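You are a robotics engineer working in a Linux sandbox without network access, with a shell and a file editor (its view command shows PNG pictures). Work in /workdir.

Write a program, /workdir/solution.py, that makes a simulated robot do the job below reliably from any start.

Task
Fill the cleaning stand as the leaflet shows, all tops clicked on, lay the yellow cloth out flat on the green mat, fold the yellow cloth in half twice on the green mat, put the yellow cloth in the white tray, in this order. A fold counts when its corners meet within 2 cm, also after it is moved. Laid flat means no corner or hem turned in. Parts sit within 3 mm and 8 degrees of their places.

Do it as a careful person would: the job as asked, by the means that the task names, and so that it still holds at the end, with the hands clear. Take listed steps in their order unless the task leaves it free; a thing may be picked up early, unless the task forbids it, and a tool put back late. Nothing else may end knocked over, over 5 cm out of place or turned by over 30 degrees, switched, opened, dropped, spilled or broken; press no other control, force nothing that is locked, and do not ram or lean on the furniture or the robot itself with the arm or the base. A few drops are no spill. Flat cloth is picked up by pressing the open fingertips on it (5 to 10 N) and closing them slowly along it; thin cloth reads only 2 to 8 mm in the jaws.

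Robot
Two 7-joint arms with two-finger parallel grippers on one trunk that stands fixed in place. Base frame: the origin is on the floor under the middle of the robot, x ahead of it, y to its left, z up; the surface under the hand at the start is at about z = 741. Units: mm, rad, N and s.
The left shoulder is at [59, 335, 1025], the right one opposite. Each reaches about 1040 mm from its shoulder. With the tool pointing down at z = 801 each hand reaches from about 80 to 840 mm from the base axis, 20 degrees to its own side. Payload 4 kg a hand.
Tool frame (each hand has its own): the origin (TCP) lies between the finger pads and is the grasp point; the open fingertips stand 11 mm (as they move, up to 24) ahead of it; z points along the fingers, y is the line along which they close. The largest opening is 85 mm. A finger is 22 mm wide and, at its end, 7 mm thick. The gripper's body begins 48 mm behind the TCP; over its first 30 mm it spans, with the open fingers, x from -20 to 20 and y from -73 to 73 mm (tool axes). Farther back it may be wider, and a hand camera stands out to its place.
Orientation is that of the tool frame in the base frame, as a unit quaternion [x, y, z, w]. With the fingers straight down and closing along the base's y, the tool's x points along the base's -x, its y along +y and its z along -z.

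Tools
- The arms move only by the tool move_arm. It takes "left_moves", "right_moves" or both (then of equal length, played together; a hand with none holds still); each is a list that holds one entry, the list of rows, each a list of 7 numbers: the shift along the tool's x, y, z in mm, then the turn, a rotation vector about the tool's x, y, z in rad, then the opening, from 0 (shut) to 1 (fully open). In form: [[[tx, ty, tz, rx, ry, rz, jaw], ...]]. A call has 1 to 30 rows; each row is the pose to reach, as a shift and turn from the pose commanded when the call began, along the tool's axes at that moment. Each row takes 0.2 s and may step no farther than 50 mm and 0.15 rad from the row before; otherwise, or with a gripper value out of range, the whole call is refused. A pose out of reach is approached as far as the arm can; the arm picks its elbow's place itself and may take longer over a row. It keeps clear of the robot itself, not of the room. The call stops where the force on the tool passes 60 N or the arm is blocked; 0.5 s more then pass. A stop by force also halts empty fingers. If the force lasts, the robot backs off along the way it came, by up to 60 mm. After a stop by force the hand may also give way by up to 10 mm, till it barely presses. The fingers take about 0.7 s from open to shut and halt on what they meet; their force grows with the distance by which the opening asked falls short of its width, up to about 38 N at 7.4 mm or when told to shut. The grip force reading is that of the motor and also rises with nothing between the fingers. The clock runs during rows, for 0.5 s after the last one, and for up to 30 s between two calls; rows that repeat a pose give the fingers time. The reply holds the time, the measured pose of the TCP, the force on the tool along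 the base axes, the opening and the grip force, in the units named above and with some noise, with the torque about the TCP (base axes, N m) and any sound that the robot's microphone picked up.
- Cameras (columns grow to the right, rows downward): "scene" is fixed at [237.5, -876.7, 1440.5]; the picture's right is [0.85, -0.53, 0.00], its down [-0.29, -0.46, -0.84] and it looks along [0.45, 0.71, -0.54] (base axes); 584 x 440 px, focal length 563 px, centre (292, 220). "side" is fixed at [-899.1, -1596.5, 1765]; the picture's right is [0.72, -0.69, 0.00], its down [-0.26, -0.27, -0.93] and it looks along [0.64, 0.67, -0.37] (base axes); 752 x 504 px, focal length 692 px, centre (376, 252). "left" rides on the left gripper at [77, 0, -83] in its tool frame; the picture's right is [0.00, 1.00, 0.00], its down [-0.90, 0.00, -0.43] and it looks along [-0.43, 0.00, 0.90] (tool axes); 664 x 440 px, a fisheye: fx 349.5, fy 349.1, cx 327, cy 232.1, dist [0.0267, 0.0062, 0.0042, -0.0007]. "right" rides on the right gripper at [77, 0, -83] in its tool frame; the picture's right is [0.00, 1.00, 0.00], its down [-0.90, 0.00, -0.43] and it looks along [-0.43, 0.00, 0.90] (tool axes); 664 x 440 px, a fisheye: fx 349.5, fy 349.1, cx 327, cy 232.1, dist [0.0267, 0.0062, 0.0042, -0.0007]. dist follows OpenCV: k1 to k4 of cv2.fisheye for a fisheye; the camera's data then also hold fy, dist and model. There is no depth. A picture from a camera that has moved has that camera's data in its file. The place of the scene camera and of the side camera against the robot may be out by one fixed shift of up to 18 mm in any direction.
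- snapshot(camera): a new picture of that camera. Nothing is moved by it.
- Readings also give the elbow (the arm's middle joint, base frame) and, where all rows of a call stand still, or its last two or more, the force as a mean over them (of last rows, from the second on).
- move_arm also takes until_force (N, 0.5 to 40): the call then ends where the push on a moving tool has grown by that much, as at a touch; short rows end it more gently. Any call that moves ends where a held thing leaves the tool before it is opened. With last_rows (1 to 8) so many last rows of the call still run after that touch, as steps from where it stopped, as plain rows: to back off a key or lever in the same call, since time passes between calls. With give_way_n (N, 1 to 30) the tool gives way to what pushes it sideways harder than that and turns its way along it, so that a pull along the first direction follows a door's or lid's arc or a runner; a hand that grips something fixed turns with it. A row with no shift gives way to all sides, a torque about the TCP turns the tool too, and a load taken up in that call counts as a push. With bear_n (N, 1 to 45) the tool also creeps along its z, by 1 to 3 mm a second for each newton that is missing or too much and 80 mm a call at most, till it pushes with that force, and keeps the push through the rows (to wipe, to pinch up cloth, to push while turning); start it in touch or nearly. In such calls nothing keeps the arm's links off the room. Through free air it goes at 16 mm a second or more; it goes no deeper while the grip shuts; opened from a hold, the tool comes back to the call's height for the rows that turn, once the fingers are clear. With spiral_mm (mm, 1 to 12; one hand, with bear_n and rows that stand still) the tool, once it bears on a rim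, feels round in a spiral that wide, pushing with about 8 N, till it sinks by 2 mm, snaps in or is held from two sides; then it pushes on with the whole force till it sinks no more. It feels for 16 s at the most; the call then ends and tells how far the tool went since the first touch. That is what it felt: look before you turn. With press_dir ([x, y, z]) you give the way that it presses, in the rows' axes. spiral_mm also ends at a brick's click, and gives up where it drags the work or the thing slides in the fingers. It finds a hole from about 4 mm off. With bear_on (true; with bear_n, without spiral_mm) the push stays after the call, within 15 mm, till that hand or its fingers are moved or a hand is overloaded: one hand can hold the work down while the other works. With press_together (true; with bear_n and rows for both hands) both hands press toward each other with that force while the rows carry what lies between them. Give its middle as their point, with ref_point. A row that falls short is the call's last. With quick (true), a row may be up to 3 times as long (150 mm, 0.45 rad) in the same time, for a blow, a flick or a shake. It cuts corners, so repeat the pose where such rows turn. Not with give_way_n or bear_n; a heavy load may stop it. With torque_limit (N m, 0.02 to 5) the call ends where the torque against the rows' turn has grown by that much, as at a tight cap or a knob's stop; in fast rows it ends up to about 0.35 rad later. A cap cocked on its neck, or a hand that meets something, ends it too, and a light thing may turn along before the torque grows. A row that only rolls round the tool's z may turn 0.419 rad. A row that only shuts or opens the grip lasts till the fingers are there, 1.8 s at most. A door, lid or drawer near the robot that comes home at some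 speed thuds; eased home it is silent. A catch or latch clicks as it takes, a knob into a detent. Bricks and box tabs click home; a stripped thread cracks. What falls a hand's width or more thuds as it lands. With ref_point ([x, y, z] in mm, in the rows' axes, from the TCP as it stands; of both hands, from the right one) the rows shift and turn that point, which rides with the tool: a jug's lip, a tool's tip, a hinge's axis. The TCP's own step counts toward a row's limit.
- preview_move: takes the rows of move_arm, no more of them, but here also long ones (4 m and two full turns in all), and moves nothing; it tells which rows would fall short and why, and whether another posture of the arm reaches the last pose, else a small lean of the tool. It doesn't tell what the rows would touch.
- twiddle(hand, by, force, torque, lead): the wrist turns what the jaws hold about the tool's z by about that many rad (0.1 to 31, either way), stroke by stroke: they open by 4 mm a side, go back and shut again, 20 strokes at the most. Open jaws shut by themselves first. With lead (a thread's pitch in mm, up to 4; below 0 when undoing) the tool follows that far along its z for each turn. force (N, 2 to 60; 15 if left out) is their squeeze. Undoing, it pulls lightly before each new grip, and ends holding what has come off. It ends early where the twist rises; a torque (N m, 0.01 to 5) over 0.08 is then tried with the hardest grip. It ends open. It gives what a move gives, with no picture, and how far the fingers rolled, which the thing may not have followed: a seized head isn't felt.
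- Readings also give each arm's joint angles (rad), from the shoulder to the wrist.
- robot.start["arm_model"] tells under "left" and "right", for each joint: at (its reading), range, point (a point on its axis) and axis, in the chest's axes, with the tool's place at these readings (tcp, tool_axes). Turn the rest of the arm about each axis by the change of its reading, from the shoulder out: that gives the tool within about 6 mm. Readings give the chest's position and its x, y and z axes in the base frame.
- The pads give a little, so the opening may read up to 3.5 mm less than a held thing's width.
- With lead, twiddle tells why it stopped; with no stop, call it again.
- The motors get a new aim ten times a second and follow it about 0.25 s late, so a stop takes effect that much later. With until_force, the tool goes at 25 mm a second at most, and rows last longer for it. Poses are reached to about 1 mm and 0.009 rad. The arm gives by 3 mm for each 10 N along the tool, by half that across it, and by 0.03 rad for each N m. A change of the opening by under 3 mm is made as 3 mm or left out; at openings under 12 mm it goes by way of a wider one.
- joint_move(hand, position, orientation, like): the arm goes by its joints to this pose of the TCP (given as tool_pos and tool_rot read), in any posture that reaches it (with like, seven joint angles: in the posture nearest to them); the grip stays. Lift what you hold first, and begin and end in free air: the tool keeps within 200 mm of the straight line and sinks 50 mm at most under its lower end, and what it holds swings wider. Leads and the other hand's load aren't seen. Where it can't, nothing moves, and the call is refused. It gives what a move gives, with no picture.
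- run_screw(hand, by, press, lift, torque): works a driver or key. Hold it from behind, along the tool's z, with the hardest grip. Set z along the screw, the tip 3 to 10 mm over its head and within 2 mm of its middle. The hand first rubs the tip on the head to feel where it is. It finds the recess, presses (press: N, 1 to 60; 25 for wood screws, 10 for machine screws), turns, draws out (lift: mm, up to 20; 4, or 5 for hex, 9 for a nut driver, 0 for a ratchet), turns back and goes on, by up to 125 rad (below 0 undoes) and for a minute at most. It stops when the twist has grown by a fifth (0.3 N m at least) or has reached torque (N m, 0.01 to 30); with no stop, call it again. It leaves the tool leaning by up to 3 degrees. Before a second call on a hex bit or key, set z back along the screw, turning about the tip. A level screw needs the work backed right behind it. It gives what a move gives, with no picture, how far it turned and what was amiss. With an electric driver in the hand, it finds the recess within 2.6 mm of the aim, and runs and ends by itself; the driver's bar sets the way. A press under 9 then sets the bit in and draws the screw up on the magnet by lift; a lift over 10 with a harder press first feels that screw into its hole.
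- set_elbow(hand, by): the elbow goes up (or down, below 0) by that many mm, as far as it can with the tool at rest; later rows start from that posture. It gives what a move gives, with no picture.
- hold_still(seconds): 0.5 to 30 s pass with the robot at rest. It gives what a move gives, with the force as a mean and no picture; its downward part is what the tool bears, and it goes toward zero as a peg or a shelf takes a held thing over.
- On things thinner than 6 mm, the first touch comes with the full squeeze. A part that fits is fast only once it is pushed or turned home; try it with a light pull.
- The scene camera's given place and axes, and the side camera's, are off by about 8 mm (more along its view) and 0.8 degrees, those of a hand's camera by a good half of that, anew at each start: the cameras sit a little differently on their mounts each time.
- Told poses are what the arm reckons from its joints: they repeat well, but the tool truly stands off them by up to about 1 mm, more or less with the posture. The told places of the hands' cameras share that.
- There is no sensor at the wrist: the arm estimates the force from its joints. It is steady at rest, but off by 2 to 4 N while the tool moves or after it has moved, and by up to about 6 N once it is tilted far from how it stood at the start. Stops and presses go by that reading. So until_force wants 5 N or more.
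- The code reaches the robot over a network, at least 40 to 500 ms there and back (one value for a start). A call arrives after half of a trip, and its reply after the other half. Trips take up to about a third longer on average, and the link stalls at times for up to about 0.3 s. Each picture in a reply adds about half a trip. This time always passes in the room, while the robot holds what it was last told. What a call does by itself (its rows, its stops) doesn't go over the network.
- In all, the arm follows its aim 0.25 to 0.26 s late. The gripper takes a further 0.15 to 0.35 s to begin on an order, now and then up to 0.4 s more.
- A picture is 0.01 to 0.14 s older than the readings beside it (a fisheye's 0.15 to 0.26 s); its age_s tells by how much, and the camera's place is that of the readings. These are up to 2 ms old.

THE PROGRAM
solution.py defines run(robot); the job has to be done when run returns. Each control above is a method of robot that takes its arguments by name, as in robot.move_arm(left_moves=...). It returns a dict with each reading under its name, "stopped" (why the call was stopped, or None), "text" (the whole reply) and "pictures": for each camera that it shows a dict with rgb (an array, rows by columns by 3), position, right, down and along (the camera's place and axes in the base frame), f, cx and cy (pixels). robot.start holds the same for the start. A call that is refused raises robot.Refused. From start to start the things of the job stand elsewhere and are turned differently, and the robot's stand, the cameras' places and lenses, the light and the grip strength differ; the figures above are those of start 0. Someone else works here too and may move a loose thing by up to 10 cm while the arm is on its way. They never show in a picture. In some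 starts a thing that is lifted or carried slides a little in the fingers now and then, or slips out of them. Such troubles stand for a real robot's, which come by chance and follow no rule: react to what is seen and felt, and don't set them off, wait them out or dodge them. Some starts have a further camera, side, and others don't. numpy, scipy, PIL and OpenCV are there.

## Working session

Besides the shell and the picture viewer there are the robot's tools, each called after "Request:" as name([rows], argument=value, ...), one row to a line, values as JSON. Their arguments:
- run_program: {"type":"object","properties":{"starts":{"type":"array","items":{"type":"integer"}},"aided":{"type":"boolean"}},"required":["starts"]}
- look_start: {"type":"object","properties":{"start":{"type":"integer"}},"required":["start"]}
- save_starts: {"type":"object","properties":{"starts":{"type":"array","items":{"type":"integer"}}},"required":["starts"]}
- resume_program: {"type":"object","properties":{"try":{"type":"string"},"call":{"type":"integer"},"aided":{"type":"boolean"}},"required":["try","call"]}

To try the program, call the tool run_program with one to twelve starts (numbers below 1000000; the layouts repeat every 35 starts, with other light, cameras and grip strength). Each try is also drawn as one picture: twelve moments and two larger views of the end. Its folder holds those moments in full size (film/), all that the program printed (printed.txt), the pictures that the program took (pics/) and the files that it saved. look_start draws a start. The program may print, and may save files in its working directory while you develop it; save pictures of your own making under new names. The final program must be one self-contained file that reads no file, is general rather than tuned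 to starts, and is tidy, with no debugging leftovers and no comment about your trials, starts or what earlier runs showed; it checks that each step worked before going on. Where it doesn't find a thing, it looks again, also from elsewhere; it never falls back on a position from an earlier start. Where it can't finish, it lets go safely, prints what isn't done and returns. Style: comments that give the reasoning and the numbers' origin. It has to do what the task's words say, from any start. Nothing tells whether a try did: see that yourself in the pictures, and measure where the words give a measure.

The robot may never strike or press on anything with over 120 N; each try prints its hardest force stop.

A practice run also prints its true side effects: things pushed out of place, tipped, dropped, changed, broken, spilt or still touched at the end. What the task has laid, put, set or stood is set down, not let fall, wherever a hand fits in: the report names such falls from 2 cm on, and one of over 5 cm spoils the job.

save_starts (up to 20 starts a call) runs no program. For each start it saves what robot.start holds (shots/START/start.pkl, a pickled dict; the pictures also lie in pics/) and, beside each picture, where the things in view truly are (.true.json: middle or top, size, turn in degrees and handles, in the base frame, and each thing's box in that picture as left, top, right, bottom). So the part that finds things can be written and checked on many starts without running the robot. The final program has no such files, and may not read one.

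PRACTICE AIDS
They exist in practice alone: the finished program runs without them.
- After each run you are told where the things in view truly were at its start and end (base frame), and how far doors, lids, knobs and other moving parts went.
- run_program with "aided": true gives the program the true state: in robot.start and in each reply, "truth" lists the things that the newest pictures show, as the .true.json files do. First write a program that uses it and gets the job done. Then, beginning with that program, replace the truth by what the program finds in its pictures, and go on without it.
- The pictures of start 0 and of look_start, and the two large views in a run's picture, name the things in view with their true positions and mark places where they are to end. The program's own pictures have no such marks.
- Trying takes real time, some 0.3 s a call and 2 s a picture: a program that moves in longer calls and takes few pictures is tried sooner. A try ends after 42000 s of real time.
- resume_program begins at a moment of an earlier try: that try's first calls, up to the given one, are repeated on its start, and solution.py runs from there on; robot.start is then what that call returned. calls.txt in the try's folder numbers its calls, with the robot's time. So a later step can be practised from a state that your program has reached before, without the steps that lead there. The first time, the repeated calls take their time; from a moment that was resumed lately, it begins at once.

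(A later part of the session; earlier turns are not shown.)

```bash
cd /workdir; cat dev/src/60_fitter.py dev/src/55_bench.py
```

```text
# ---------------------------------------------------------------- filling the stand

# A quarter turn of a part between two grips is split unevenly: leaning by 35 degrees with
# the camera underneath, or by 55 with it on top, the hand stays 25 mm off the bench.
TIPPING = (np.radians(55), np.radians(-35))
FINGER_GAPS = (7.0, 3.5)  # on each side of a part while the fingers pass it: usual, and in a tight spot
HIGH = 210.0  # a height of the TCP from which the arm can swing freely over the filled stand


class Fitter:
    """Fills the stand with the left hand. A held part is kept in the tool's frame."""

    hand = "left"

    def __init__(self, rig, bench):
        self.rig, self.bench, self.mat = rig, bench, bench.mat
        self.arm = rig.arms[self.hand]
        self.held, self.unclicked = None, set()

    def in_hand(self):
        return self.held and self.held.carried(TOOL_FRAME, self.rig.pose(self.hand))

    def rise(self, height):
        """Go straight up until the TCP is at least that high above the bench."""
        pos, rot = self.rig.pose(self.hand)
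        heights = [z for z in (self.mat.z + min(height, 160), self.mat.z + height) if z > pos[2] + 5]
        if heights:
            self.rig.travel({self.hand: [(self.arm.within_reach(at_height(pos, z), rot) if z > self.mat.z + 160
                                          else at_height(pos, z), rot) for z in heights]}, within=8)

    def survey(self, attempt=0):
        """Look at the left half of the bench from several sides, and differently each time."""
        self.rise(HIGH)
        views = []
        for x, y, yaw, pitch in ((-70, 320, -0.3, 0.25), (-50, 290, -1.57, 0.1), (-50, 340, -1.4, -0.35),
                                 (-70, 330, -2.2, -0.15), (-60, 60, -1.2, 0.1), (60, 150, -2.0, -0.2))[:6 if attempt else 4]:
            target = self.mat.to_base([x, y, 0] + 30 * np.sign(attempt) * heading(2.4 * attempt))
            views.append(self.rig.look_at(self.hand, target, 360, pitched(self.mat.yaw + yaw, pitch)))
        self.bench.survey(views)

    def swing_over(self, pos, rot):
        self.rise(HIGH)
        off_wall = self.mat.rot[:, 1] * min(WALL - 130 - self.mat.to_local(pos)[1], 0)
        self.rig.swing_to(self.hand, at_height(pos + off_wall, self.mat.z + HIGH), rot)

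    def way_across(self, pos, rot):
        """Up, across and down to a pose, as low as clears everything: less far to fall."""
        start, cloud, opening = self.rig.pose(self.hand), self.bench.cloud(), self.rig.opening(self.hand)
        shares = np.linspace(0, 1, 12 + int(norm(pos - start[0]) / 20))
        for z in max(start[0][2], pos[2]) + np.arange(0, 170, 10):
            ends = (at_height(start[0], z), start[1]), (at_height(pos, z), rot)
            # No height helps against the wall, so the need is no more than the wall leaves.
            if all(self.bench.clearance(pose, opening, cloud, self.held)
                   >= min(10, self.bench.clearance(pose, opening, cloud[:0]))
                   and not (self.held and self.held.carried(TOOL_FRAME, pose).lowest() < self.mat.z + 10)
                   for pose in (self.arm.between(*ends, share) for share in shares)):
                break
        way = [self.arm.between(*ends, share) for share in np.linspace(0, 1, 6)[1:-1]]
        way = [(p + self.mat.rot[:, 1] * min(self.bench.wall_gap((p, r), opening) - 25, 0), r) for p, r in way]
        # The arm cuts corners unless it pauses at them.
        return [ends[0], ends[0], *way, ends[1], ends[1], (pos, rot)]

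    def cross(self, pos, rot):
        route = {self.hand: self.way_across(pos, rot)}
        if not self.rig.spares_wall(self.rig.steps(route, 45.0)[self.hand], margin=25):
            self.swing_over(pos, rot)
            route = {self.hand: self.way_across(pos, rot)}
        self.rig.travel(route)

    def grip_pose(self, part, yaw, pitch, roll):
        shape = part.shape
        rot = turn(part.axis * roll) @ pitched(yaw, pitch)
        tipping = pitch in TIPPING
        if tipping:  # less deep, so that the pads' corners clear the bench after the turn too
            reach = shape.grip + 3
            tips = part.at(reach if rot[:, 2] @ part.axis < 0 else shape.height - reach)
        else:
            tips = part.at(shape.grip) if part.upright else part.at(shape.grip + 6) + 8 * rot[:, 2]
        lowest = tips[2] - 11 * abs(rot[2, 0]) - (shape.radius + 14) * abs(rot[2, 1])
        way_out = rot[:, 0] / rot[2, 0] if tipping else UP
        tips = tips + way_out * max(self.mat.ground(tips) + 1.5 - lowest, 0)
        return tips - tip_ahead(2 * shape.radius) * rot[:, 2], rot

    def plan_grip(self, part):
        """The handiest grip that has room, as position, rotation and opening; None if there
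        is none. One that lets a lying part be stood up is best."""
        if part.lying:
            to_foot = bearing(-part.axis)
            ways = [(to_foot + side * np.pi + skew, pitch, roll,
                     (0 if pitch in TIPPING else 3 + 3 * abs(pitch)) + 12 * abs(skew) + 20 * abs(roll))
                    for side in (0, 1) for pitch in (TIPPING[side], 0, -0.25, -0.45, 0.3)
                    for skew in (0, -0.3, 0.3) for roll in (0, -0.12, 0.12, -0.22, 0.22)]
        else:
            ways = [(self.mat.yaw - np.pi / 2 + off, pitch, 0, 1.5 * abs(off) + 10 * abs(pitch) * part.upright)
                    for off in np.arange(-0.8, 2.9, 0.2)
                    for pitch in ((0, -0.15, -0.3, -0.42, 0.2) if part.upright else TIPPING)]
        cloud, best = self.bench.cloud(part.shape), (-np.inf, None)
        for yaw, pitch, roll, cost in sorted(ways, key=lambda way: way[3]):
            pos, rot = self.grip_pose(part, yaw, pitch, roll)
            for gap in FINGER_GAPS:
                # Room is worth a unit of cost for each mm, up to 12 mm outside the fingers.
                if 12 + gap - cost <= best[0]:
                    continue
                opening = 2 * (part.shape.radius + gap)
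                room = min(self.bench.clearance((pos + UP * height, rot), opening, cloud) for height in (0, 20, 45))
                worth = min(room, 12, 3 * room - 8) + gap - cost
                if room > 0 and worth > best[0] and all(self.rig.can_work_at(self.hand, pos + UP * height, rot)
                                                        for height in (0, 100)):
                    best = (worth, (pos, rot, opening))
                    note = (yaw, pitch, roll, room, gap) #DEV
        if best[1]: print('grip plan', np.array(note)) #DEV
        return best[1]

    def close_look(self, shape, pos, rot):
        """Look at a loose part from just above: it may have been moved meanwhile."""
        part, cloud = self.bench.loose[shape], self.bench.cloud()
        pos = at_height(pos, part.cloud()[:, 2].max() + 50)
        while pos[2] < self.mat.z + HIGH and self.bench.clearance((pos, rot), self.rig.opening(self.hand), cloud) < 0:
            pos[2] += 15
        self.cross(pos, rot)
        view = self.rig.look(self.hand)
        seen = self.bench.sight(part, [view], sliding(part))
        if not seen:
            raise Trouble(f"the {shape.name} is no longer where it was")
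        self.bench.loose[shape] = right_way_round(seen, view)
        return self.bench.loose[shape]

    def approach(self, shape):
        """Bring the hand over a loose part; returns the pose in which to grip it."""
        for _ in range(3):
            part = self.bench.loose[shape]
            if not (grip := self.plan_grip(part)):
                break
            pos, rot, self.rig.jaws[self.hand] = grip
            self.swing_over(pos, rot)
            if shape in CAPS and part.lying and rot[2, 0] < -0.5:  # the camera would see neither end
                yaw = yaw_and_lean(rot)[0]
                self.close_look(shape, pos + 25 * heading(yaw), tool_rot(yaw))
            seen = self.close_look(shape, pos, rot)
            if seen.axis @ part.axis > 0.98:
                return pos + seen.at(shape.grip + 6) - part.at(shape.grip + 6), rot
        raise Trouble(f"there is no way to grip the {shape.name}")

    def pick(self, shape):
        rig, hand, width = self.rig, self.hand, 2 * shape.radius
        pos, rot = self.approach(shape)
        rig.go(hand, at_height(pos, rig.pos(hand)[2] - 15), rot)
        if rig.feel(hand, pos, rot, force=8, stride=5):
            print('touched at', rig.pos(hand) - pos, rig.force(hand)) #DEV
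            if rig.pos(hand)[2] > pos[2] + 3:
                raise Trouble(f"the hand met something on its way to the {shape.name}")
            rig.go(hand, rig.pos(hand) + UP, rot)
        rig.fingers([hand], [width + 4, width + 1, 0, 0])
        print('closed', rig.opening(hand)) #DEV
        if abs(rig.opening(hand) - (width - 1)) > 3.5:
            raise Trouble(f"the fingers did not close on the {shape.name}")
        # Closing centres the part between the pads and lines it up with them.
        local = self.bench.loose.pop(shape).carried(rig.pose(hand), TOOL_FRAME)
        self.held = Part(shape, local.foot * [1, 0, 1], unit(local.axis * [1, 0, 1]))

    def slide_in_hand(self, view):
        """How far the held part appears to have slid along the pads. From the camera's
        slant, sinking looks the same, so this only tells whether the grip is as planned."""
        shape, part, (x, y, _) = self.held.shape, self.in_hand(), view.tool_rot.T
        freedoms = [np.r_[x, 0, 0, 0]]
        if shape not in (*CAPS, GLUE):  # these show too short a stretch of paint to tell a tilt
            freedoms.append(np.r_[0, 0, 0, y * 2 / shape.height])
        seen, _, share = Matcher(shape, [view], [view.own_fingers() & (shape is NOZZLE)]).settle(part, freedoms)
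        print('in hand', shape.name, '%.1f foot %.1f' % ((seen.middle - part.middle) @ x, (seen.foot - part.foot) @ x), '%.1f deg share %.2f' % (np.degrees(swing(part.axis, seen.axis) @ y), share), ERR(part)) #DEV
        return (seen.foot - part.foot) @ x if share > 0.4 else np.inf

    def check_hold(self):
        if self.rig.opening(self.hand) < 3:
            name, self.held = self.held.shape.name, None
            raise Trouble(f"the {name} slipped out of the fingers")

    def upright_pitch(self):
        """The tool's pitch at which the held part stands upright."""
        return np.arctan2(self.held.axis[0], -self.held.axis[2])

    def let_go(self):
        self.held = None
        opening = self.rig.opening(self.hand)
        self.rig.fingers([self.hand], [opening + 4, opening + 14])

    def set_down(self):
        """Put the held part on the mat: upright if this grip allows it, else lying so that
        the next grip will."""
        rig, hand, shape = self.rig, self.hand, self.held.shape
        spot = self.bench.free_spot(rig.pos(hand))
        pitch = self.upright_pitch()
        if not TIPPING[1] - 0.15 < pitch < TIPPING[0] + 0.15:
            pitch -= np.sign(pitch) * (np.pi / 2 - shape.rest_pitch)
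        # The hand leans across the arm, where it needs no extra reach.
        rot = pitched(self.arm.outward(spot) - np.pi / 2, np.clip(pitch, TIPPING[1] - 0.15, TIPPING[0] + 0.1))
        part = self.held.carried(TOOL_FRAME, (np.zeros(3), rot))
        pos = spot - at_height(part.middle, part.lowest())
        self.cross(pos + 12 * UP, rot)
        self.check_hold()
        rig.feel(hand, pos - 10 * UP, rot, stride=2)
        print('set down at', rig.pos(hand) - pos) #DEV
        part = self.in_hand()
        self.bench.loose[shape] = (Part(shape, part.foot) if part.upright else part).resting_on(self.mat.z)
        self.let_go()
        self.rise(HIGH)

    def look_into_stand(self, shape):
        """Views of a part's place from both sides, past its neighbours."""
        stand, seat, views = self.bench.stand, self.bench.seat(shape).foot, []
        along = heading(stand.yaw)
        self.rig.jaws[self.hand] = FULL_OPENING
        self.swing_over(seat, tool_rot(stand.yaw))
        for side in (-1, 1):
            place = at_height(seat + 55 * side * np.cross(UP, along) + 10 * along, self.mat.z + 165)
            self.rig.go(self.hand, self.arm.within_reach(place, tool_rot(stand.yaw)), within=20)
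            views.append(self.rig.look(self.hand))
        return views

    def push_from_above(self, shape, foot):
        """For a top too tight for the pads' friction: the shut fingertips press on a cap's lid,
        or on the nozzle's cone just above its shoulder. Tells whether the top clicked."""
        rig, hand, clicks = self.rig, self.hand, self.rig.clicks
        rot = tool_rot(self.bench.stand.yaw)
        home = foot + UP * ((15 if shape is NOZZLE else shape.height) + tip_ahead(0))
        rig.go(hand, home + 30 * UP, rot, within=1)
        rig.go(hand, home + (TOPS[shape][2] + 4) * UP, rot, within=1)
        rig.fingers([hand], [0])
        rig.feel(hand, home - 3 * UP, rot, stride=3)
        rig.press(hand, 54, home[2] - 4)  # push fits take 45 N at most; the robot stops at 60
        self.let_go()
        self.rise(HIGH)
        return rig.clicks > clicks

    def fit(self, place):
        """Put the held part into its hole, or onto its body, which stands at `place`."""
        rig, hand, bench, shape = self.rig, self.hand, self.bench, self.held.shape
        body, height, tight = TOPS.get(shape, (shape, shape.height - HOLE_DEPTH, 0.0))
        entry = UP * (body.height - height)
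        # The fingers close across the stand, and the camera looks from its narrow end.
        rot = pitched(bench.stand.yaw, self.upright_pitch())
        to_tcp = -rot @ self.held.foot
        beside = -45 * np.cross(UP, heading(bench.stand.yaw))
        self.cross(bench.seat(shape).foot + entry + 15 * UP + to_tcp + beside, rot)
        self.check_hold()
        view = rig.look(hand)
        if abs(self.slide_in_hand(view)) > 3:
            raise Trouble(f"the {shape.name} has slid in the fingers")
        if shape in TOPS:
            seen = bench.seen_seated(body, [view], self.in_hand())
            if not seen or norm((seen.foot - place)[:2]) > 6:
                raise Trouble(f"the {body.name} is no longer where it was")
        else:
            place = bench.find_hole(body, view, self.in_hand())
        home = at_height(place, bench.seat(shape).foot[2]) + to_tcp
        rig.travel({hand: [(home + entry + 15 * UP, rot)] * 2 + [(home + entry + 7 * UP, rot)]}, within=0.6)
        rig.look(hand); print('above', ERR(self.in_hand()), TRUE(shape), TRUE(body), place) #DEV
        clicks = rig.clicks
        for force in (6, 10):  # a graze, or the force reading's own error, may stop the first
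            rig.feel(hand, home - 6 * UP, rot, force, stride=3)
            print('touch', rig.pos(hand) - home, rig.state.get('heard')) #DEV
            self.check_hold()
            if rig.pos(hand)[2] < home[2] + tight + 2.5:
                break
        else:
            raise Trouble(f"the {shape.name} caught on its way in")
        if shape in TOPS and rig.clicks == clicks:
            rig.press(hand, 48, home[2] - 2.5)
        self.let_go()
        bench.placed.add(shape)
        bench.fitted.add(shape)
        if shape in TOPS and rig.clicks == clicks:
            self.unclicked.add(shape)
            if self.push_from_above(shape, home - to_tcp):
                self.unclicked.remove(shape)
        self.rise(HIGH)
        self.confirm(shape, [rig.look(hand)])
        print('placed', TRUE(shape), TRUE(body)) #DEV

    def confirm(self, shape, views):
        """See that a part is in its place, with a closer look if these views don't show it."""
        bench = self.bench
        part = bench.seen_seated(shape, views) or bench.seen_seated(shape, self.look_into_stand(shape))
        if not part:
            bench.fitted.remove(shape)
            self.unclicked.discard(shape)
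            raise Trouble(f"the {shape.name} is not in its place")
        return part

    def inspect(self):
        """A last look at the whole stand; a top in its place vouches for the body under it."""
        views = self.look_into_stand(GLUE)
        for shape in (BRUSH, *TOPS):
            part = self.confirm(shape, views)
            if shape in self.unclicked:
                self.rig.jaws[self.hand] = 2 * shape.radius
                self.swing_over(part.foot, tool_rot(self.bench.stand.yaw))
                if not self.push_from_above(shape, part.foot):
                    raise Trouble(f"the {shape.name} has not clicked on")
                self.unclicked.remove(shape)
        self.rise(HIGH)

    def put_in_place(self, shape):
        """One go at a part: fit it if it stands, else bring it a step nearer to standing."""
        bench = self.bench
        if shape not in bench.loose:
            raise Trouble(f"the {shape.name} is not in view")
        part, place = bench.loose[shape], None
        if not self.plan_grip(part):  # hemmed in, so its nearest neighbour has to make way
            others = [other for other in bench.loose.values() if other is not part and self.plan_grip(other)]
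            self.pick(min(others, key=lambda other: norm(other.middle - part.middle), default=part).shape)
            self.set_down()
            return
        if shape in TOPS and part.upright:
            place = bench.find_body(TOPS[shape][0], self.look_into_stand(shape))
        self.pick(shape)
        if abs(self.upright_pitch()) < 0.5:
            self.fit(place)
        else:
            self.set_down()

    def recover(self, attempt):
        """Put down whatever is held, get clear, and look at everything again."""
        if self.held and self.rig.opening(self.hand) > 3:
            self.rise(min(self.rig.pos(self.hand)[2] - self.mat.z + 40, HIGH))
            self.set_down()
        self.held = None
        if self.rig.jaws[self.hand] == 0:
            self.let_go()
        self.survey(attempt)

    def fill(self):
        setbacks, lost = [], True
        # Nine parts of up to three grips each, and some to spare for slips.
        for _ in range(45):
            try:
                if lost:
                    self.recover(len(setbacks))
                    lost = False
                if not (missing := self.bench.missing()):
                    return self.inspect()
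                print('=====', missing[0].name, len(setbacks), self.rig.state['time_s']) #DEV
                self.put_in_place(missing[0])
            except Trouble as trouble:
                print('TROUBLE', trouble) #DEV
                setbacks, lost = setbacks + [str(trouble)], True
                if setbacks.count(str(trouble)) > 5:
                    raise
        raise Trouble("the stand takes too many tries")


# ---------------------------------------------------------------- what is where on the bench

TOOL_FRAME = (np.zeros(3), np.eye(3))


class Bench:
    """The last known places of the stand and of the loose and the fitted parts."""

    def __init__(self, mat):
        self.mat, self.stand = mat, None
        self.loose, self.fitted = {}, set()
        self.placed = set()  # let go of in the stand, whether or not it stayed there

    def missing(self):
        return [shape for shape in (*BODIES, *TOPS) if shape not in self.fitted]

    def seat(self, shape):
        """The part where it belongs."""
        body, height = TOPS.get(shape, (shape, 0.0))[:2]
        return Part(shape, self.stand.hole(body) + UP * (height - HOLE_DEPTH))

    def parts(self, without=None):
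        return [part for part in [*self.loose.values(), *map(self.seat, self.fitted)] if part.shape is not without]

    def cloud(self, without=None):
        return np.vstack([self.stand.cloud()] + [part.cloud() for part in self.parts(without)])

    def hand_corners(self, pose, opening):
        boxes = np.vstack([HAND_BOXES, finger_boxes(opening)])
        return self.mat.to_local(pose[0] + box_corners(boxes) @ pose[1].T)

    def wall_gap(self, pose, opening):
        return WALL - self.hand_corners(pose, opening)[..., 1].max()

    def clearance(self, pose, opening, cloud, held=None):
        """How near the hand, and what it holds, come to the things, the wall and the leaflet."""
        pos, rot = pose
        boxes = np.vstack([HAND_BOXES, finger_boxes(opening)])
        corners = self.hand_corners(pose, opening)
        room = min(WALL - corners[..., 1].max(), corners[:len(HAND_BOXES), :, 2].min(),
                   LEAFLET - (corners[..., 0] - 0.2 * corners[..., 2]).max())  # the leaflet leans back
        if held:
            boxes = np.vstack([boxes, [[held.cloud().min(0), held.cloud().max(0)]]])
        return min(room, gap_to_boxes((cloud[np.linalg.norm(cloud - pos, axis=1) < 220] - pos) @ rot, boxes))

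    def hidden(self, view, shape, place=None):
        """Pixels that say nothing about a part: the fingers, parts of its own colour,
        and whatever stands in front of its place."""
        reach = np.inf if place is None else norm((place - view.pos)[:2])
        clouds = [other.cloud() for other in self.parts(shape)
                  if shape is NOZZLE or other.shape.mark_paint in shape.paints
                  or norm((other.middle - view.pos)[:2]) < reach + 3]
        if shape is NOZZLE:  # the stand's holes and flanks are dark too
            clouds.append(self.stand.cloud())
        return view.own_fingers() | view.covered_by(clouds)

    def search(self, shapes, views):
        """Look for these loose parts in turn; returns the weight of all the matches."""
        for shape in shapes:
            self.loose.pop(shape, None)
        total = 0.0
        for shape in shapes:
            part, weight = search_part(shape, views, [self.hidden(view, shape) for view in views], self.mat)
            if part:
                self.loose[shape], total = part, total + weight
        return total

    def survey(self, views):
        self.stand, quality = search_stand(views, self.mat)
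        print('stand', quality, ERR(self.stand)) #DEV
        if quality < 0.45:
            raise Trouble("the cleaning stand is not in view")
        self.loose = {}
        self.fitted |= {shape for shape in self.placed - self.fitted if self.seen_seated(shape, views)}
        # A body and its cap have one colour and could pass for each other, so both orders are tried.
        for group in ([BULB], [SPRAY, SPRAY_CAP], [TUBE, SWAB_CAP], [BRUSH], [DROPPER_CAP], [GLUE], [NOZZLE]):
            orders = itertools.permutations([shape for shape in group if shape not in self.fitted])
            readings = [(self.search(order, views), dict(self.loose)) for order in orders]
            self.loose = max(readings, key=lambda reading: reading[0])[1]
        print('SURVEY', [(s.name, ERR(p)) for s, p in self.loose.items() if BAD(p)], [s.name for s in BODIES + list(TOPS) if s not in self.loose and s not in self.fitted]) #DEV

    def sight(self, part, views, freedoms, floor=-np.inf, held=None):
        """A close look at a part that should be within a few mm of `part`."""
        unknown = [self.hidden(view, part.shape, part.middle) | view.covered_by([held.cloud()] if held else [])
                   for view in views]
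        found, _, share = Matcher(part.shape, views, unknown, floor).settle(part, freedoms)
        print('sight', part.shape.name, found.middle - part.middle, 'share %.2f' % share, ERR(found)) #DEV
        return found if share > 0.5 and norm(found.middle - part.middle) < 12 else None

    def seen_seated(self, shape, views, held=None):
        return self.sight(self.seat(shape), views, np.eye(6)[:2], self.stand.top[2], held)

    def align_stand(self, places):
        """Update the stand from where some of its holes, or the bodies in them, were seen."""
        def nudged(by):
            return Stand(self.stand.top + [by[0], by[1], 0], self.stand.yaw + by[2] / 100)

        def misfit(by):
            return np.concatenate([(nudged(by).hole(shape) - place)[:2] for shape, place in places.items()] + [0.1 * by])

        self.stand = nudged(least_squares(misfit, np.zeros(3), loss="soft_l1", f_scale=0.5).x)
        print('align', misfit(np.zeros(3))[:-3], ERR(self.stand)) #DEV

    def find_hole(self, body, view, held):
        blocked = view.own_fingers() | view.covered_by([part.cloud() for part in self.parts() + [held]])
        places = {shape: centre for shape, (_, radius) in HOLES.items() if shape not in self.fitted
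                  and (centre := measure_hole(view, self.stand.hole(shape), radius, blocked)) is not None}
        if body not in places:
            raise Trouble("the stand is no longer where it was")
        self.align_stand(places)
        return places[body]

    def find_body(self, body, views):
        """Where a fitted body stands: it has 1 mm of play in its hole."""
        seen = {shape: self.seen_seated(shape, views) for shape in BODIES if shape in self.fitted}
        if not seen[body]:
            raise Trouble(f"the {body.name} is no longer where it was")
        self.align_stand({shape: part.foot for shape, part in seen.items() if part})
        return seen[body].foot

    def free_spot(self, near):
        """A clear place on the mat to set a part down and take it anew."""
        cloud = self.cloud()[:, :2]
        spots = self.mat.to_base([[x, y, 0] for x in range(-140, -30, 25) for y in range(-60, 150, 25)])
        return max(spots, key=lambda spot: min(np.linalg.norm(cloud - spot[:2], axis=1).min(), 130)
                   - 0.1 * norm(spot - near))
```

```bash
cd /workdir; cat dev/t_tand.py dev/t_flip.py dev/t_gap.py dev/cs.py dev/e21.py dev/e20.py dev/e11.py dev/res.sh dev/logwrap.py dev/top.py dev/mp.py
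```

```text
from truth import *
from sol import *
from t_gap import segs,gaps
class R: pass
def world(s):
    T=truth(s); r=R(); r.start=start(s); rig=Rig(r)
    m,t=T['green mat'],T['white tray'] if 'white tray' in T else T['tray']
    mc=np.array(m.get('top') or m.get('centre')); myaw=wrap(4*np.radians(m['yaw']))/4
    mat=Mat(*mc,myaw,400); H=ClothHands(rig,mat); rig.wall_y = min(mat.to_base([x, WALL, 0])[1] for x in (-450, -150))
    H.tray=(at_height(mat.to_local(np.array(t.get('centre') or t.get('top'))),0),np.radians(t['yaw'])-myaw)
    return rig,mat,H
def gap(rig,poses): return gaps(*[segs(rig.arms[h],rig.sound_posture(h,*poses[h])) for h in HANDS])[0]
if __name__=='__main__':
  for s in range(35):
    rig,mat,H=world(s); o=[]
    for C,f in (((118,-135),1.45),((100,-150),1.3),((80,-170),1.15)):
        C=np.array([*C,0.]); al=heading(f-np.pi/2); g={'right':C-14*al+33*heading(f),'left':C-283*al+33*heading(f)}
        try: P={h:H.pinch_pose(h,g[h],[f-np.pi/2]) for h in HANDS}
        except Trouble as t: o.append(str(t)[-14:]); continue
        o.append(str([gap(rig,{h:(p+z*UP,r) for h,(p,r) in P.items()}) for z in (0,70)])+' %.1f %.1f'%(P['left'][1][2,0],P['right'][1][2,0]))
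    e=np.array([BENCH_FRONT-OVERHANG+CLOTH/2,STRIP_Y-CLOTH/4+PINCH/2,8])
    o.append(str([gap(rig,{h:H.reaching(h,e+d-SIDES[h]*134*AHEAD,pitched(mat.yaw,0)) for h in HANDS}) for d in ([85,85,0],[0,0,0],[0,-48,30],[0,-48,170])]))
    print(s,mat.centre[:2],'%.0f'%np.degrees(mat.yaw),' | '.join(o))
from truth import *
from sol import *
import sys
np.set_printoptions(precision=2,suppress=True,linewidth=200)
class R: pass
def setup(s):
    T=truth(s); r=R(); r.start=start(s); rig=Rig(r); m=T['green mat']
    mat=Mat(*m['top'],wrap(4*np.radians(m['yaw']))/4,400); rig.wall_y = min(mat.to_base([x, WALL, 0])[1] for x in (-450, -150)); return rig,mat
def frot(mat,s,th,tau,c=1):
    z=np.array([0,-s,0.]); x=np.array([c,0,0.]); return mat.rot@turn([s*tau,0,0])@turn([0,th,0])@np.column_stack([x,np.cross(z,x),z])
if __name__=='__main__':
  tau0,tau1=float(sys.argv[1]),float(sys.argv[2])
  for k in (29,30,34,8,24,25,4,17):
    rig,mat=setup(k); y0=np.clip(mat.to_local([400,0,0])[1],-110,20)
    for h,s in SIDES.items():
        arm=rig.arms[h]; Q=[]
        for th in np.linspace(0,np.pi,25):
            pos=mat.to_base([-133-135*np.cos(th),y0+s*70,15+120*np.sin(th)]); rot=frot(mat,s,th,tau0+(tau1-tau0)*th/np.pi)
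            q=rig.sound_posture(h,pos,rot) if not Q else arm.follow(q,pos,rot); Q.append(np.r_[q,arm.forward(q)[2][3,1],norm(arm.forward(q)[0]-pos)])
        Q=np.array(Q); print(k,h,int(rig.wall_y),Q[0],'\n     ',Q[-1],'j6max %.2f'%Q[:,5].max())
from t_cal import *
import re
def segs(arm,j):
    tcp,rot,P,_=arm.forward(np.array(j)); return [P[1],P[3],P[5],tcp]
def gaps(A,B):
    s=np.linspace(0,1,21)[:,None]; o=[]
    for i in range(3):
        for k in range(3):
            d=np.linalg.norm((A[i]+s*(A[i+1]-A[i]))[:,None]-(B[k]+s*(B[k+1]-B[k]))[None],axis=2); a,b=np.unravel_index(d.argmin(),d.shape); o.append((round(d.min()),i+a/20,k+b/20))
    return min(o)
if __name__=='__main__':
  for tag in ('53:29','53:13','53:19','53:2','53:10','52:34'):
    L=log(tag); arms={h:Arm(L[0][2],h) for h in HANDS}; D=open(rundir(tag)+'/debug.txt').read().split('\n')
    k=[n for n,l in enumerate(D) if 'facing' in l][0]; n=int(re.match(r'\[(\d+)',[l for l in D[k+1:] if 'TROUBLE' in l or 'pinched' in l][0])[1]); r=L[n][2]
    S=[segs(arms[h],r[h+'_joint angles']) for h in HANDS]; print(tag,gaps(*S),np.round(S).astype(int)[:,1:].tolist(),r['text'][-150:].replace('\n',' ') if tag=='53:29' else '')
import sys,glob,re
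# cs.py RUN : one-line story of the cloth stage
for d in sorted(glob.glob('/workdir/runs/%03d_start*'%int(sys.argv[1])),key=lambda d:int(d.split('start')[1])):
    o=[]
    for l in open(d+'/debug.txt'):
        m=re.match(r'\[(\d+)\|p(\d+)\] (.*)',l)
        if not m:
            if 'Error' in l or 'Trouble:' in l: o.append('EXC '+l.strip()[-60:])
            continue
        p,t=int(m[2])-1,m[3].replace('np.float64',''); w=t.split()
        if w[0]=='=====': o.append('|')
        elif w[0]=='patch': o.append('%s#%d'%(w[2][1:] if w[2][0]=='0' else w[2],p))
        elif w[0]=='shut': o.append(w[1][0]+w[-1])
        elif w[0]=='pinched': o.append('P'+'/'.join(re.findall(r"', ([\d.]+),",t)))
        elif w[0]=='edge': o.append('E'+w[2])
        elif w[0]=='faces': o.append('F'+'/'.join(re.findall(r"\(([\d.]+), array",t)))
        elif w[0]=='overhangs': o.append('oh'+'/'.join('%.0f'%float(x) for x in re.findall(r"-?[\d.]+",t)))
        elif w[0]=='rectangle?': o.append('R('+','.join('%.0f'%float(x) if abs(float(x))>1.01 else x[:4] for x in re.findall(r"-?[\d.]+",t))+')')
        elif w[:2]==['in','tray']: o.append('in%.0f'%float(w[2]))
        elif w[0]=='DEPTH': o.append('d'+w[1])
        elif w[0]=='overhang': o.append('oh%.0f'%float(w[1]))
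        elif w[0]=='chord': o.append('c%.0f'%float(w[1]))
        elif w[0]=='facing': o.append('f'+w[1])
        elif w[0]=='STAND': o=['stand(%d troubles)'%sum(x[0]=='!' for x in o)]
        elif w[0]=='Not': o.append('NOT:'+t[-40:])
        elif w[0] in('FLAT','DONE','Done.'): o.append(w[0])
        elif w[0]=='TROUBLE': o.append('!('+t[8:][-38:]+')')
    print(d.split('start')[1]+':',' '.join(o))
CLOTH_STEPS=8
def main(robot):
    rig=Rig(robot); mat=find_mat(rig)
    try: Folder(rig,mat).finish(); print('Done.')
    except Trouble as t: print('Not done',t)
CLOTH_STEPS=8
def main(robot): final_run(robot)
def main(robot):
    rig,mat=setup(robot); F=Folder(rig,mat); F.place=np.array([-20,-10,0.]); F.folds=FOLDS
    if RELAY: F.find_tray(); F.spread(F.look())
    for k in range(STEPS):
        print('=====',k,F.folds,rig.state['time_s'])
        if F.step(): print('DONE',k); return
#!/bin/bash
# res.sh RUN:START exp.py : build with that run's calibration embedded
cd /workdir; python3 - "$1" > dev/_res.py <<'P'
import sys,pickle; sys.path.insert(0,'dev')
from pics import *
t=sys.argv[1]; s=log(t)[0][2]; m,mo=pickle.load(open(rundir(t)+'/cal.pkl','rb'))
print('''
def setup(robot):
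    robot.start=dict(robot.start); robot.start['arm_model']=%r; robot.log[0][2]['arm_model']=robot.start['arm_model']
    rig=Rig(robot); mat=Mat(*%r); rig.mounts={h:np.array(v) for h,v in %r.items()}
    rig.wall_y = min(mat.to_base([x, WALL, 0])[1] for x in (-450, -150)); SAVE(mat,rig.mounts)
    for h in HANDS: rig.jaws[h]=0 if rig.opening(h)<12 else rig.opening(h)
    return rig,mat
'''%(s['arm_model'],m.tolist(),{h:v.tolist() for h,v in mo.items()}))
P
dev/build.sh dev/_res.py "${@:2}"

# ---- dev logging wrapper
import pickle as _pk, time as _tm, traceback as _tb
class _Log:
    def __init__(s,robot):
        s._r=robot; s.start=robot.start; s.Refused=robot.Refused; s.log=[('start',{},s._strip(robot.start))]; s.truth={}; s._tr(robot.start)
    def _tr(s,r):
        t=r.get('truth')
        if t:
            for x in (t['things'] if isinstance(t,dict) else t): s.truth[x['name']]=x
    def _strip(s,r):
        r=dict(r); r['pictures']={c:{k:v for k,v in p.items() if k!='rgb'} for c,p in (r.get('pictures') or {}).items()}; return r
    def __getattr__(s,n):
        f=getattr(s._r,n)
        def call(**kw):
            t=_tm.time()
            try: r=f(**kw)
            except s.Refused as e:
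                s.log.append((n,kw,{'refused':str(e)})); raise
            q=s._strip(r); q['real']=_tm.time()-t; s.log.append((n,kw,q)); s._tr(r); return r
        return call
_print=print
_L=[None]
def print(*a):
    with open('debug.txt','a') as f: _print('[%d|p%d]'%(len(_L[0].log)-1,sum(x[0]=='snapshot' for x in _L[0].log)) if _L[0] else '',*a,file=f)
    _last[:]=a
_last=[]
np.set_printoptions(precision=2,suppress=True,linewidth=200)
def run(robot):
    L=_Log(robot); _L[0]=L; t=_tm.time()
    try: main(L)
    except Exception: print(_tb.format_exc()); _print(_tb.format_exc()[-120:]); _last[:]=[]
    finally:
        _pk.dump(L.log,open('log.pkl','wb')); _print('real %.0f s;'%(_tm.time()-t),' '.join(map(str,_last))[:200])
_N=dict(zip([SPRAY,BULB,GLUE,TUBE,BRUSH,SPRAY_CAP,NOZZLE,DROPPER_CAP,SWAB_CAP],['screen spray bottle','dust blower bulb','glue remover bottle','swab tube','lens brush','spray cap','blower nozzle','dropper cap','swab cap']))
def TRUE(shape):
    t=_L[0].truth.get(_N[shape]); return t and (t['centre'],t['tilt'])
def ERR(p):
    t=_L[0].truth.get(_N[p.shape] if isinstance(p,Part) else 'cleaning stand')
    if not t: return ''
    if isinstance(p,Part): return 'ERR %s tilt %.0f/%d'%(np.round(p.middle-t['centre'],1),np.degrees(np.arccos(np.clip(p.axis[2],-1,1))),t['tilt'])
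    return 'ERR %s yaw %.1f'%(np.round(p.top-UP*15-t['centre'],1),np.degrees(wrap(p.yaw-np.radians(t['yaw']))))
def SAVE(mat,mo):
    _pk.dump((np.r_[mat.centre,mat.yaw,2*mat.half],mo),open('cal.pkl','wb')); print('true mat',_L[0].truth.get('green mat'))
def BAD(p):
    t=_L[0].truth.get(_N[p.shape])
    if not t: return False
    ax=UP if t['tilt']<45 else heading(np.radians(t['yaw'])) if t['tilt']<135 else -UP
    return norm(p.middle-t['centre'])>4.5 or p.axis@ax<0.9
def CLOTH_(mat,label='',snap=True):
    if snap: _L[0].snapshot(camera='scene')
    t=_L[0].truth.get('yellow cloth')
    if not t: return None
    c=mat.to_local(np.array(t['own_corners'])); print('CLOTH',label,np.round(c).astype(int).tolist(),t.get('lies_open'),'t',[x[2]['time_s'] for x in _L[0].log if 'time_s' in x[2]][-1]); return c
from t_cal import *
import re,ast
# top.py COLS SIZE RUN:START,i,j  -> rectified top views centred on the cloth, true corners (red), next touch points (blue)
cols,S=int(sys.argv[1]),int(sys.argv[2]); T=[]
for a in sys.argv[3:]:
    tag,*ix=a.split(','); R=load(tag); L=open(rundir(tag)+'/debug.txt').read().split('\n'); off=0 if 'mat [' not in ''.join(L[:3]).replace('true mat','') else 1
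    for i in ix:
        V=R.view(int(i))
        try: P=Patch(V,R.mat); c=P.box()[0]; ar=P.area/297**2
        except Trouble: c=np.zeros(3); ar=0
        u,v=np.meshgrid(np.linspace(210,-210,S),np.linspace(210,-210,S))
        g=c+np.dstack([v,u,0*u+1.5])
        im=np.ascontiguousarray(sample(V.rgb,V.project(R.mat.to_base(g)))[...,::-1]).astype(np.float32)
        im=np.clip(im+2.5*(im-cv2.GaussianBlur(im,(0,0),4))*(np.abs(im-cv2.GaussianBlur(im,(0,0),4)).max(axis=2,keepdims=True)<25),0,255).astype(np.uint8)
        px=lambda p:(int((210-(p[1]-c[1]))*S/420),int((210-(p[0]-c[0]))*S/420))
        k=[n for n,l in enumerate(L) if '|p%d] CLOTH  ['%(int(i)+off) in l]; txt=''
        if k:
            for n,p in enumerate(ast.literal_eval(re.search(r'\[\[.*\]\]',L[k[0]]).group())): cv2.circle(im,px(p),3,(0,0,255),-1); cv2.putText(im,str(n),px(p),0,0.4,(0,0,200),1)
            for l in L[k[0]+1:]:
                if ' patch ' in l: txt+=' ->'+l.split()[3]; break
                if m:=re.search(r'(?:felt \w+|shut right) \[(.*?)\]',l): cv2.circle(im,px([float(x) for x in m[1].split()]),3,(255,0,0),-1)
                if 'pinched' in l: txt+=' '+'/'.join(re.findall(r"(?:right|left)'?,? ([\d.]+)",l))
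        cv2.putText(im,'%s %s %.2f'%(tag,i,ar),(3,14),0,0.45,(0,0,255),1); cv2.putText(im,txt,(3,S-6),0,0.45,(0,0,255),1); T.append(im)
while len(T)%cols: T.append(0*T[0])
cv2.imwrite('/workdir/view/a.png',np.vstack([np.hstack(T[k:k+cols]) for k in range(0,len(T),cols)]))
import sys; sys.path.insert(0,'/workdir/dev')
from pics import *
# mp.py cols scale RUN:START,i,j,k ...
import os; os.system("rm -f /workdir/view/a.png")
F=[];N=[]
for a in sys.argv[3:]:
    t,*ix=a.split(','); f=files(t)
    for i in map(int,ix):
        if i<len(f): F.append(f[i]); N.append('%s %d'%(t,i%len(f)))
mont(F,'/workdir/view/a.png',int(sys.argv[1]),float(sys.argv[2]),N)
```

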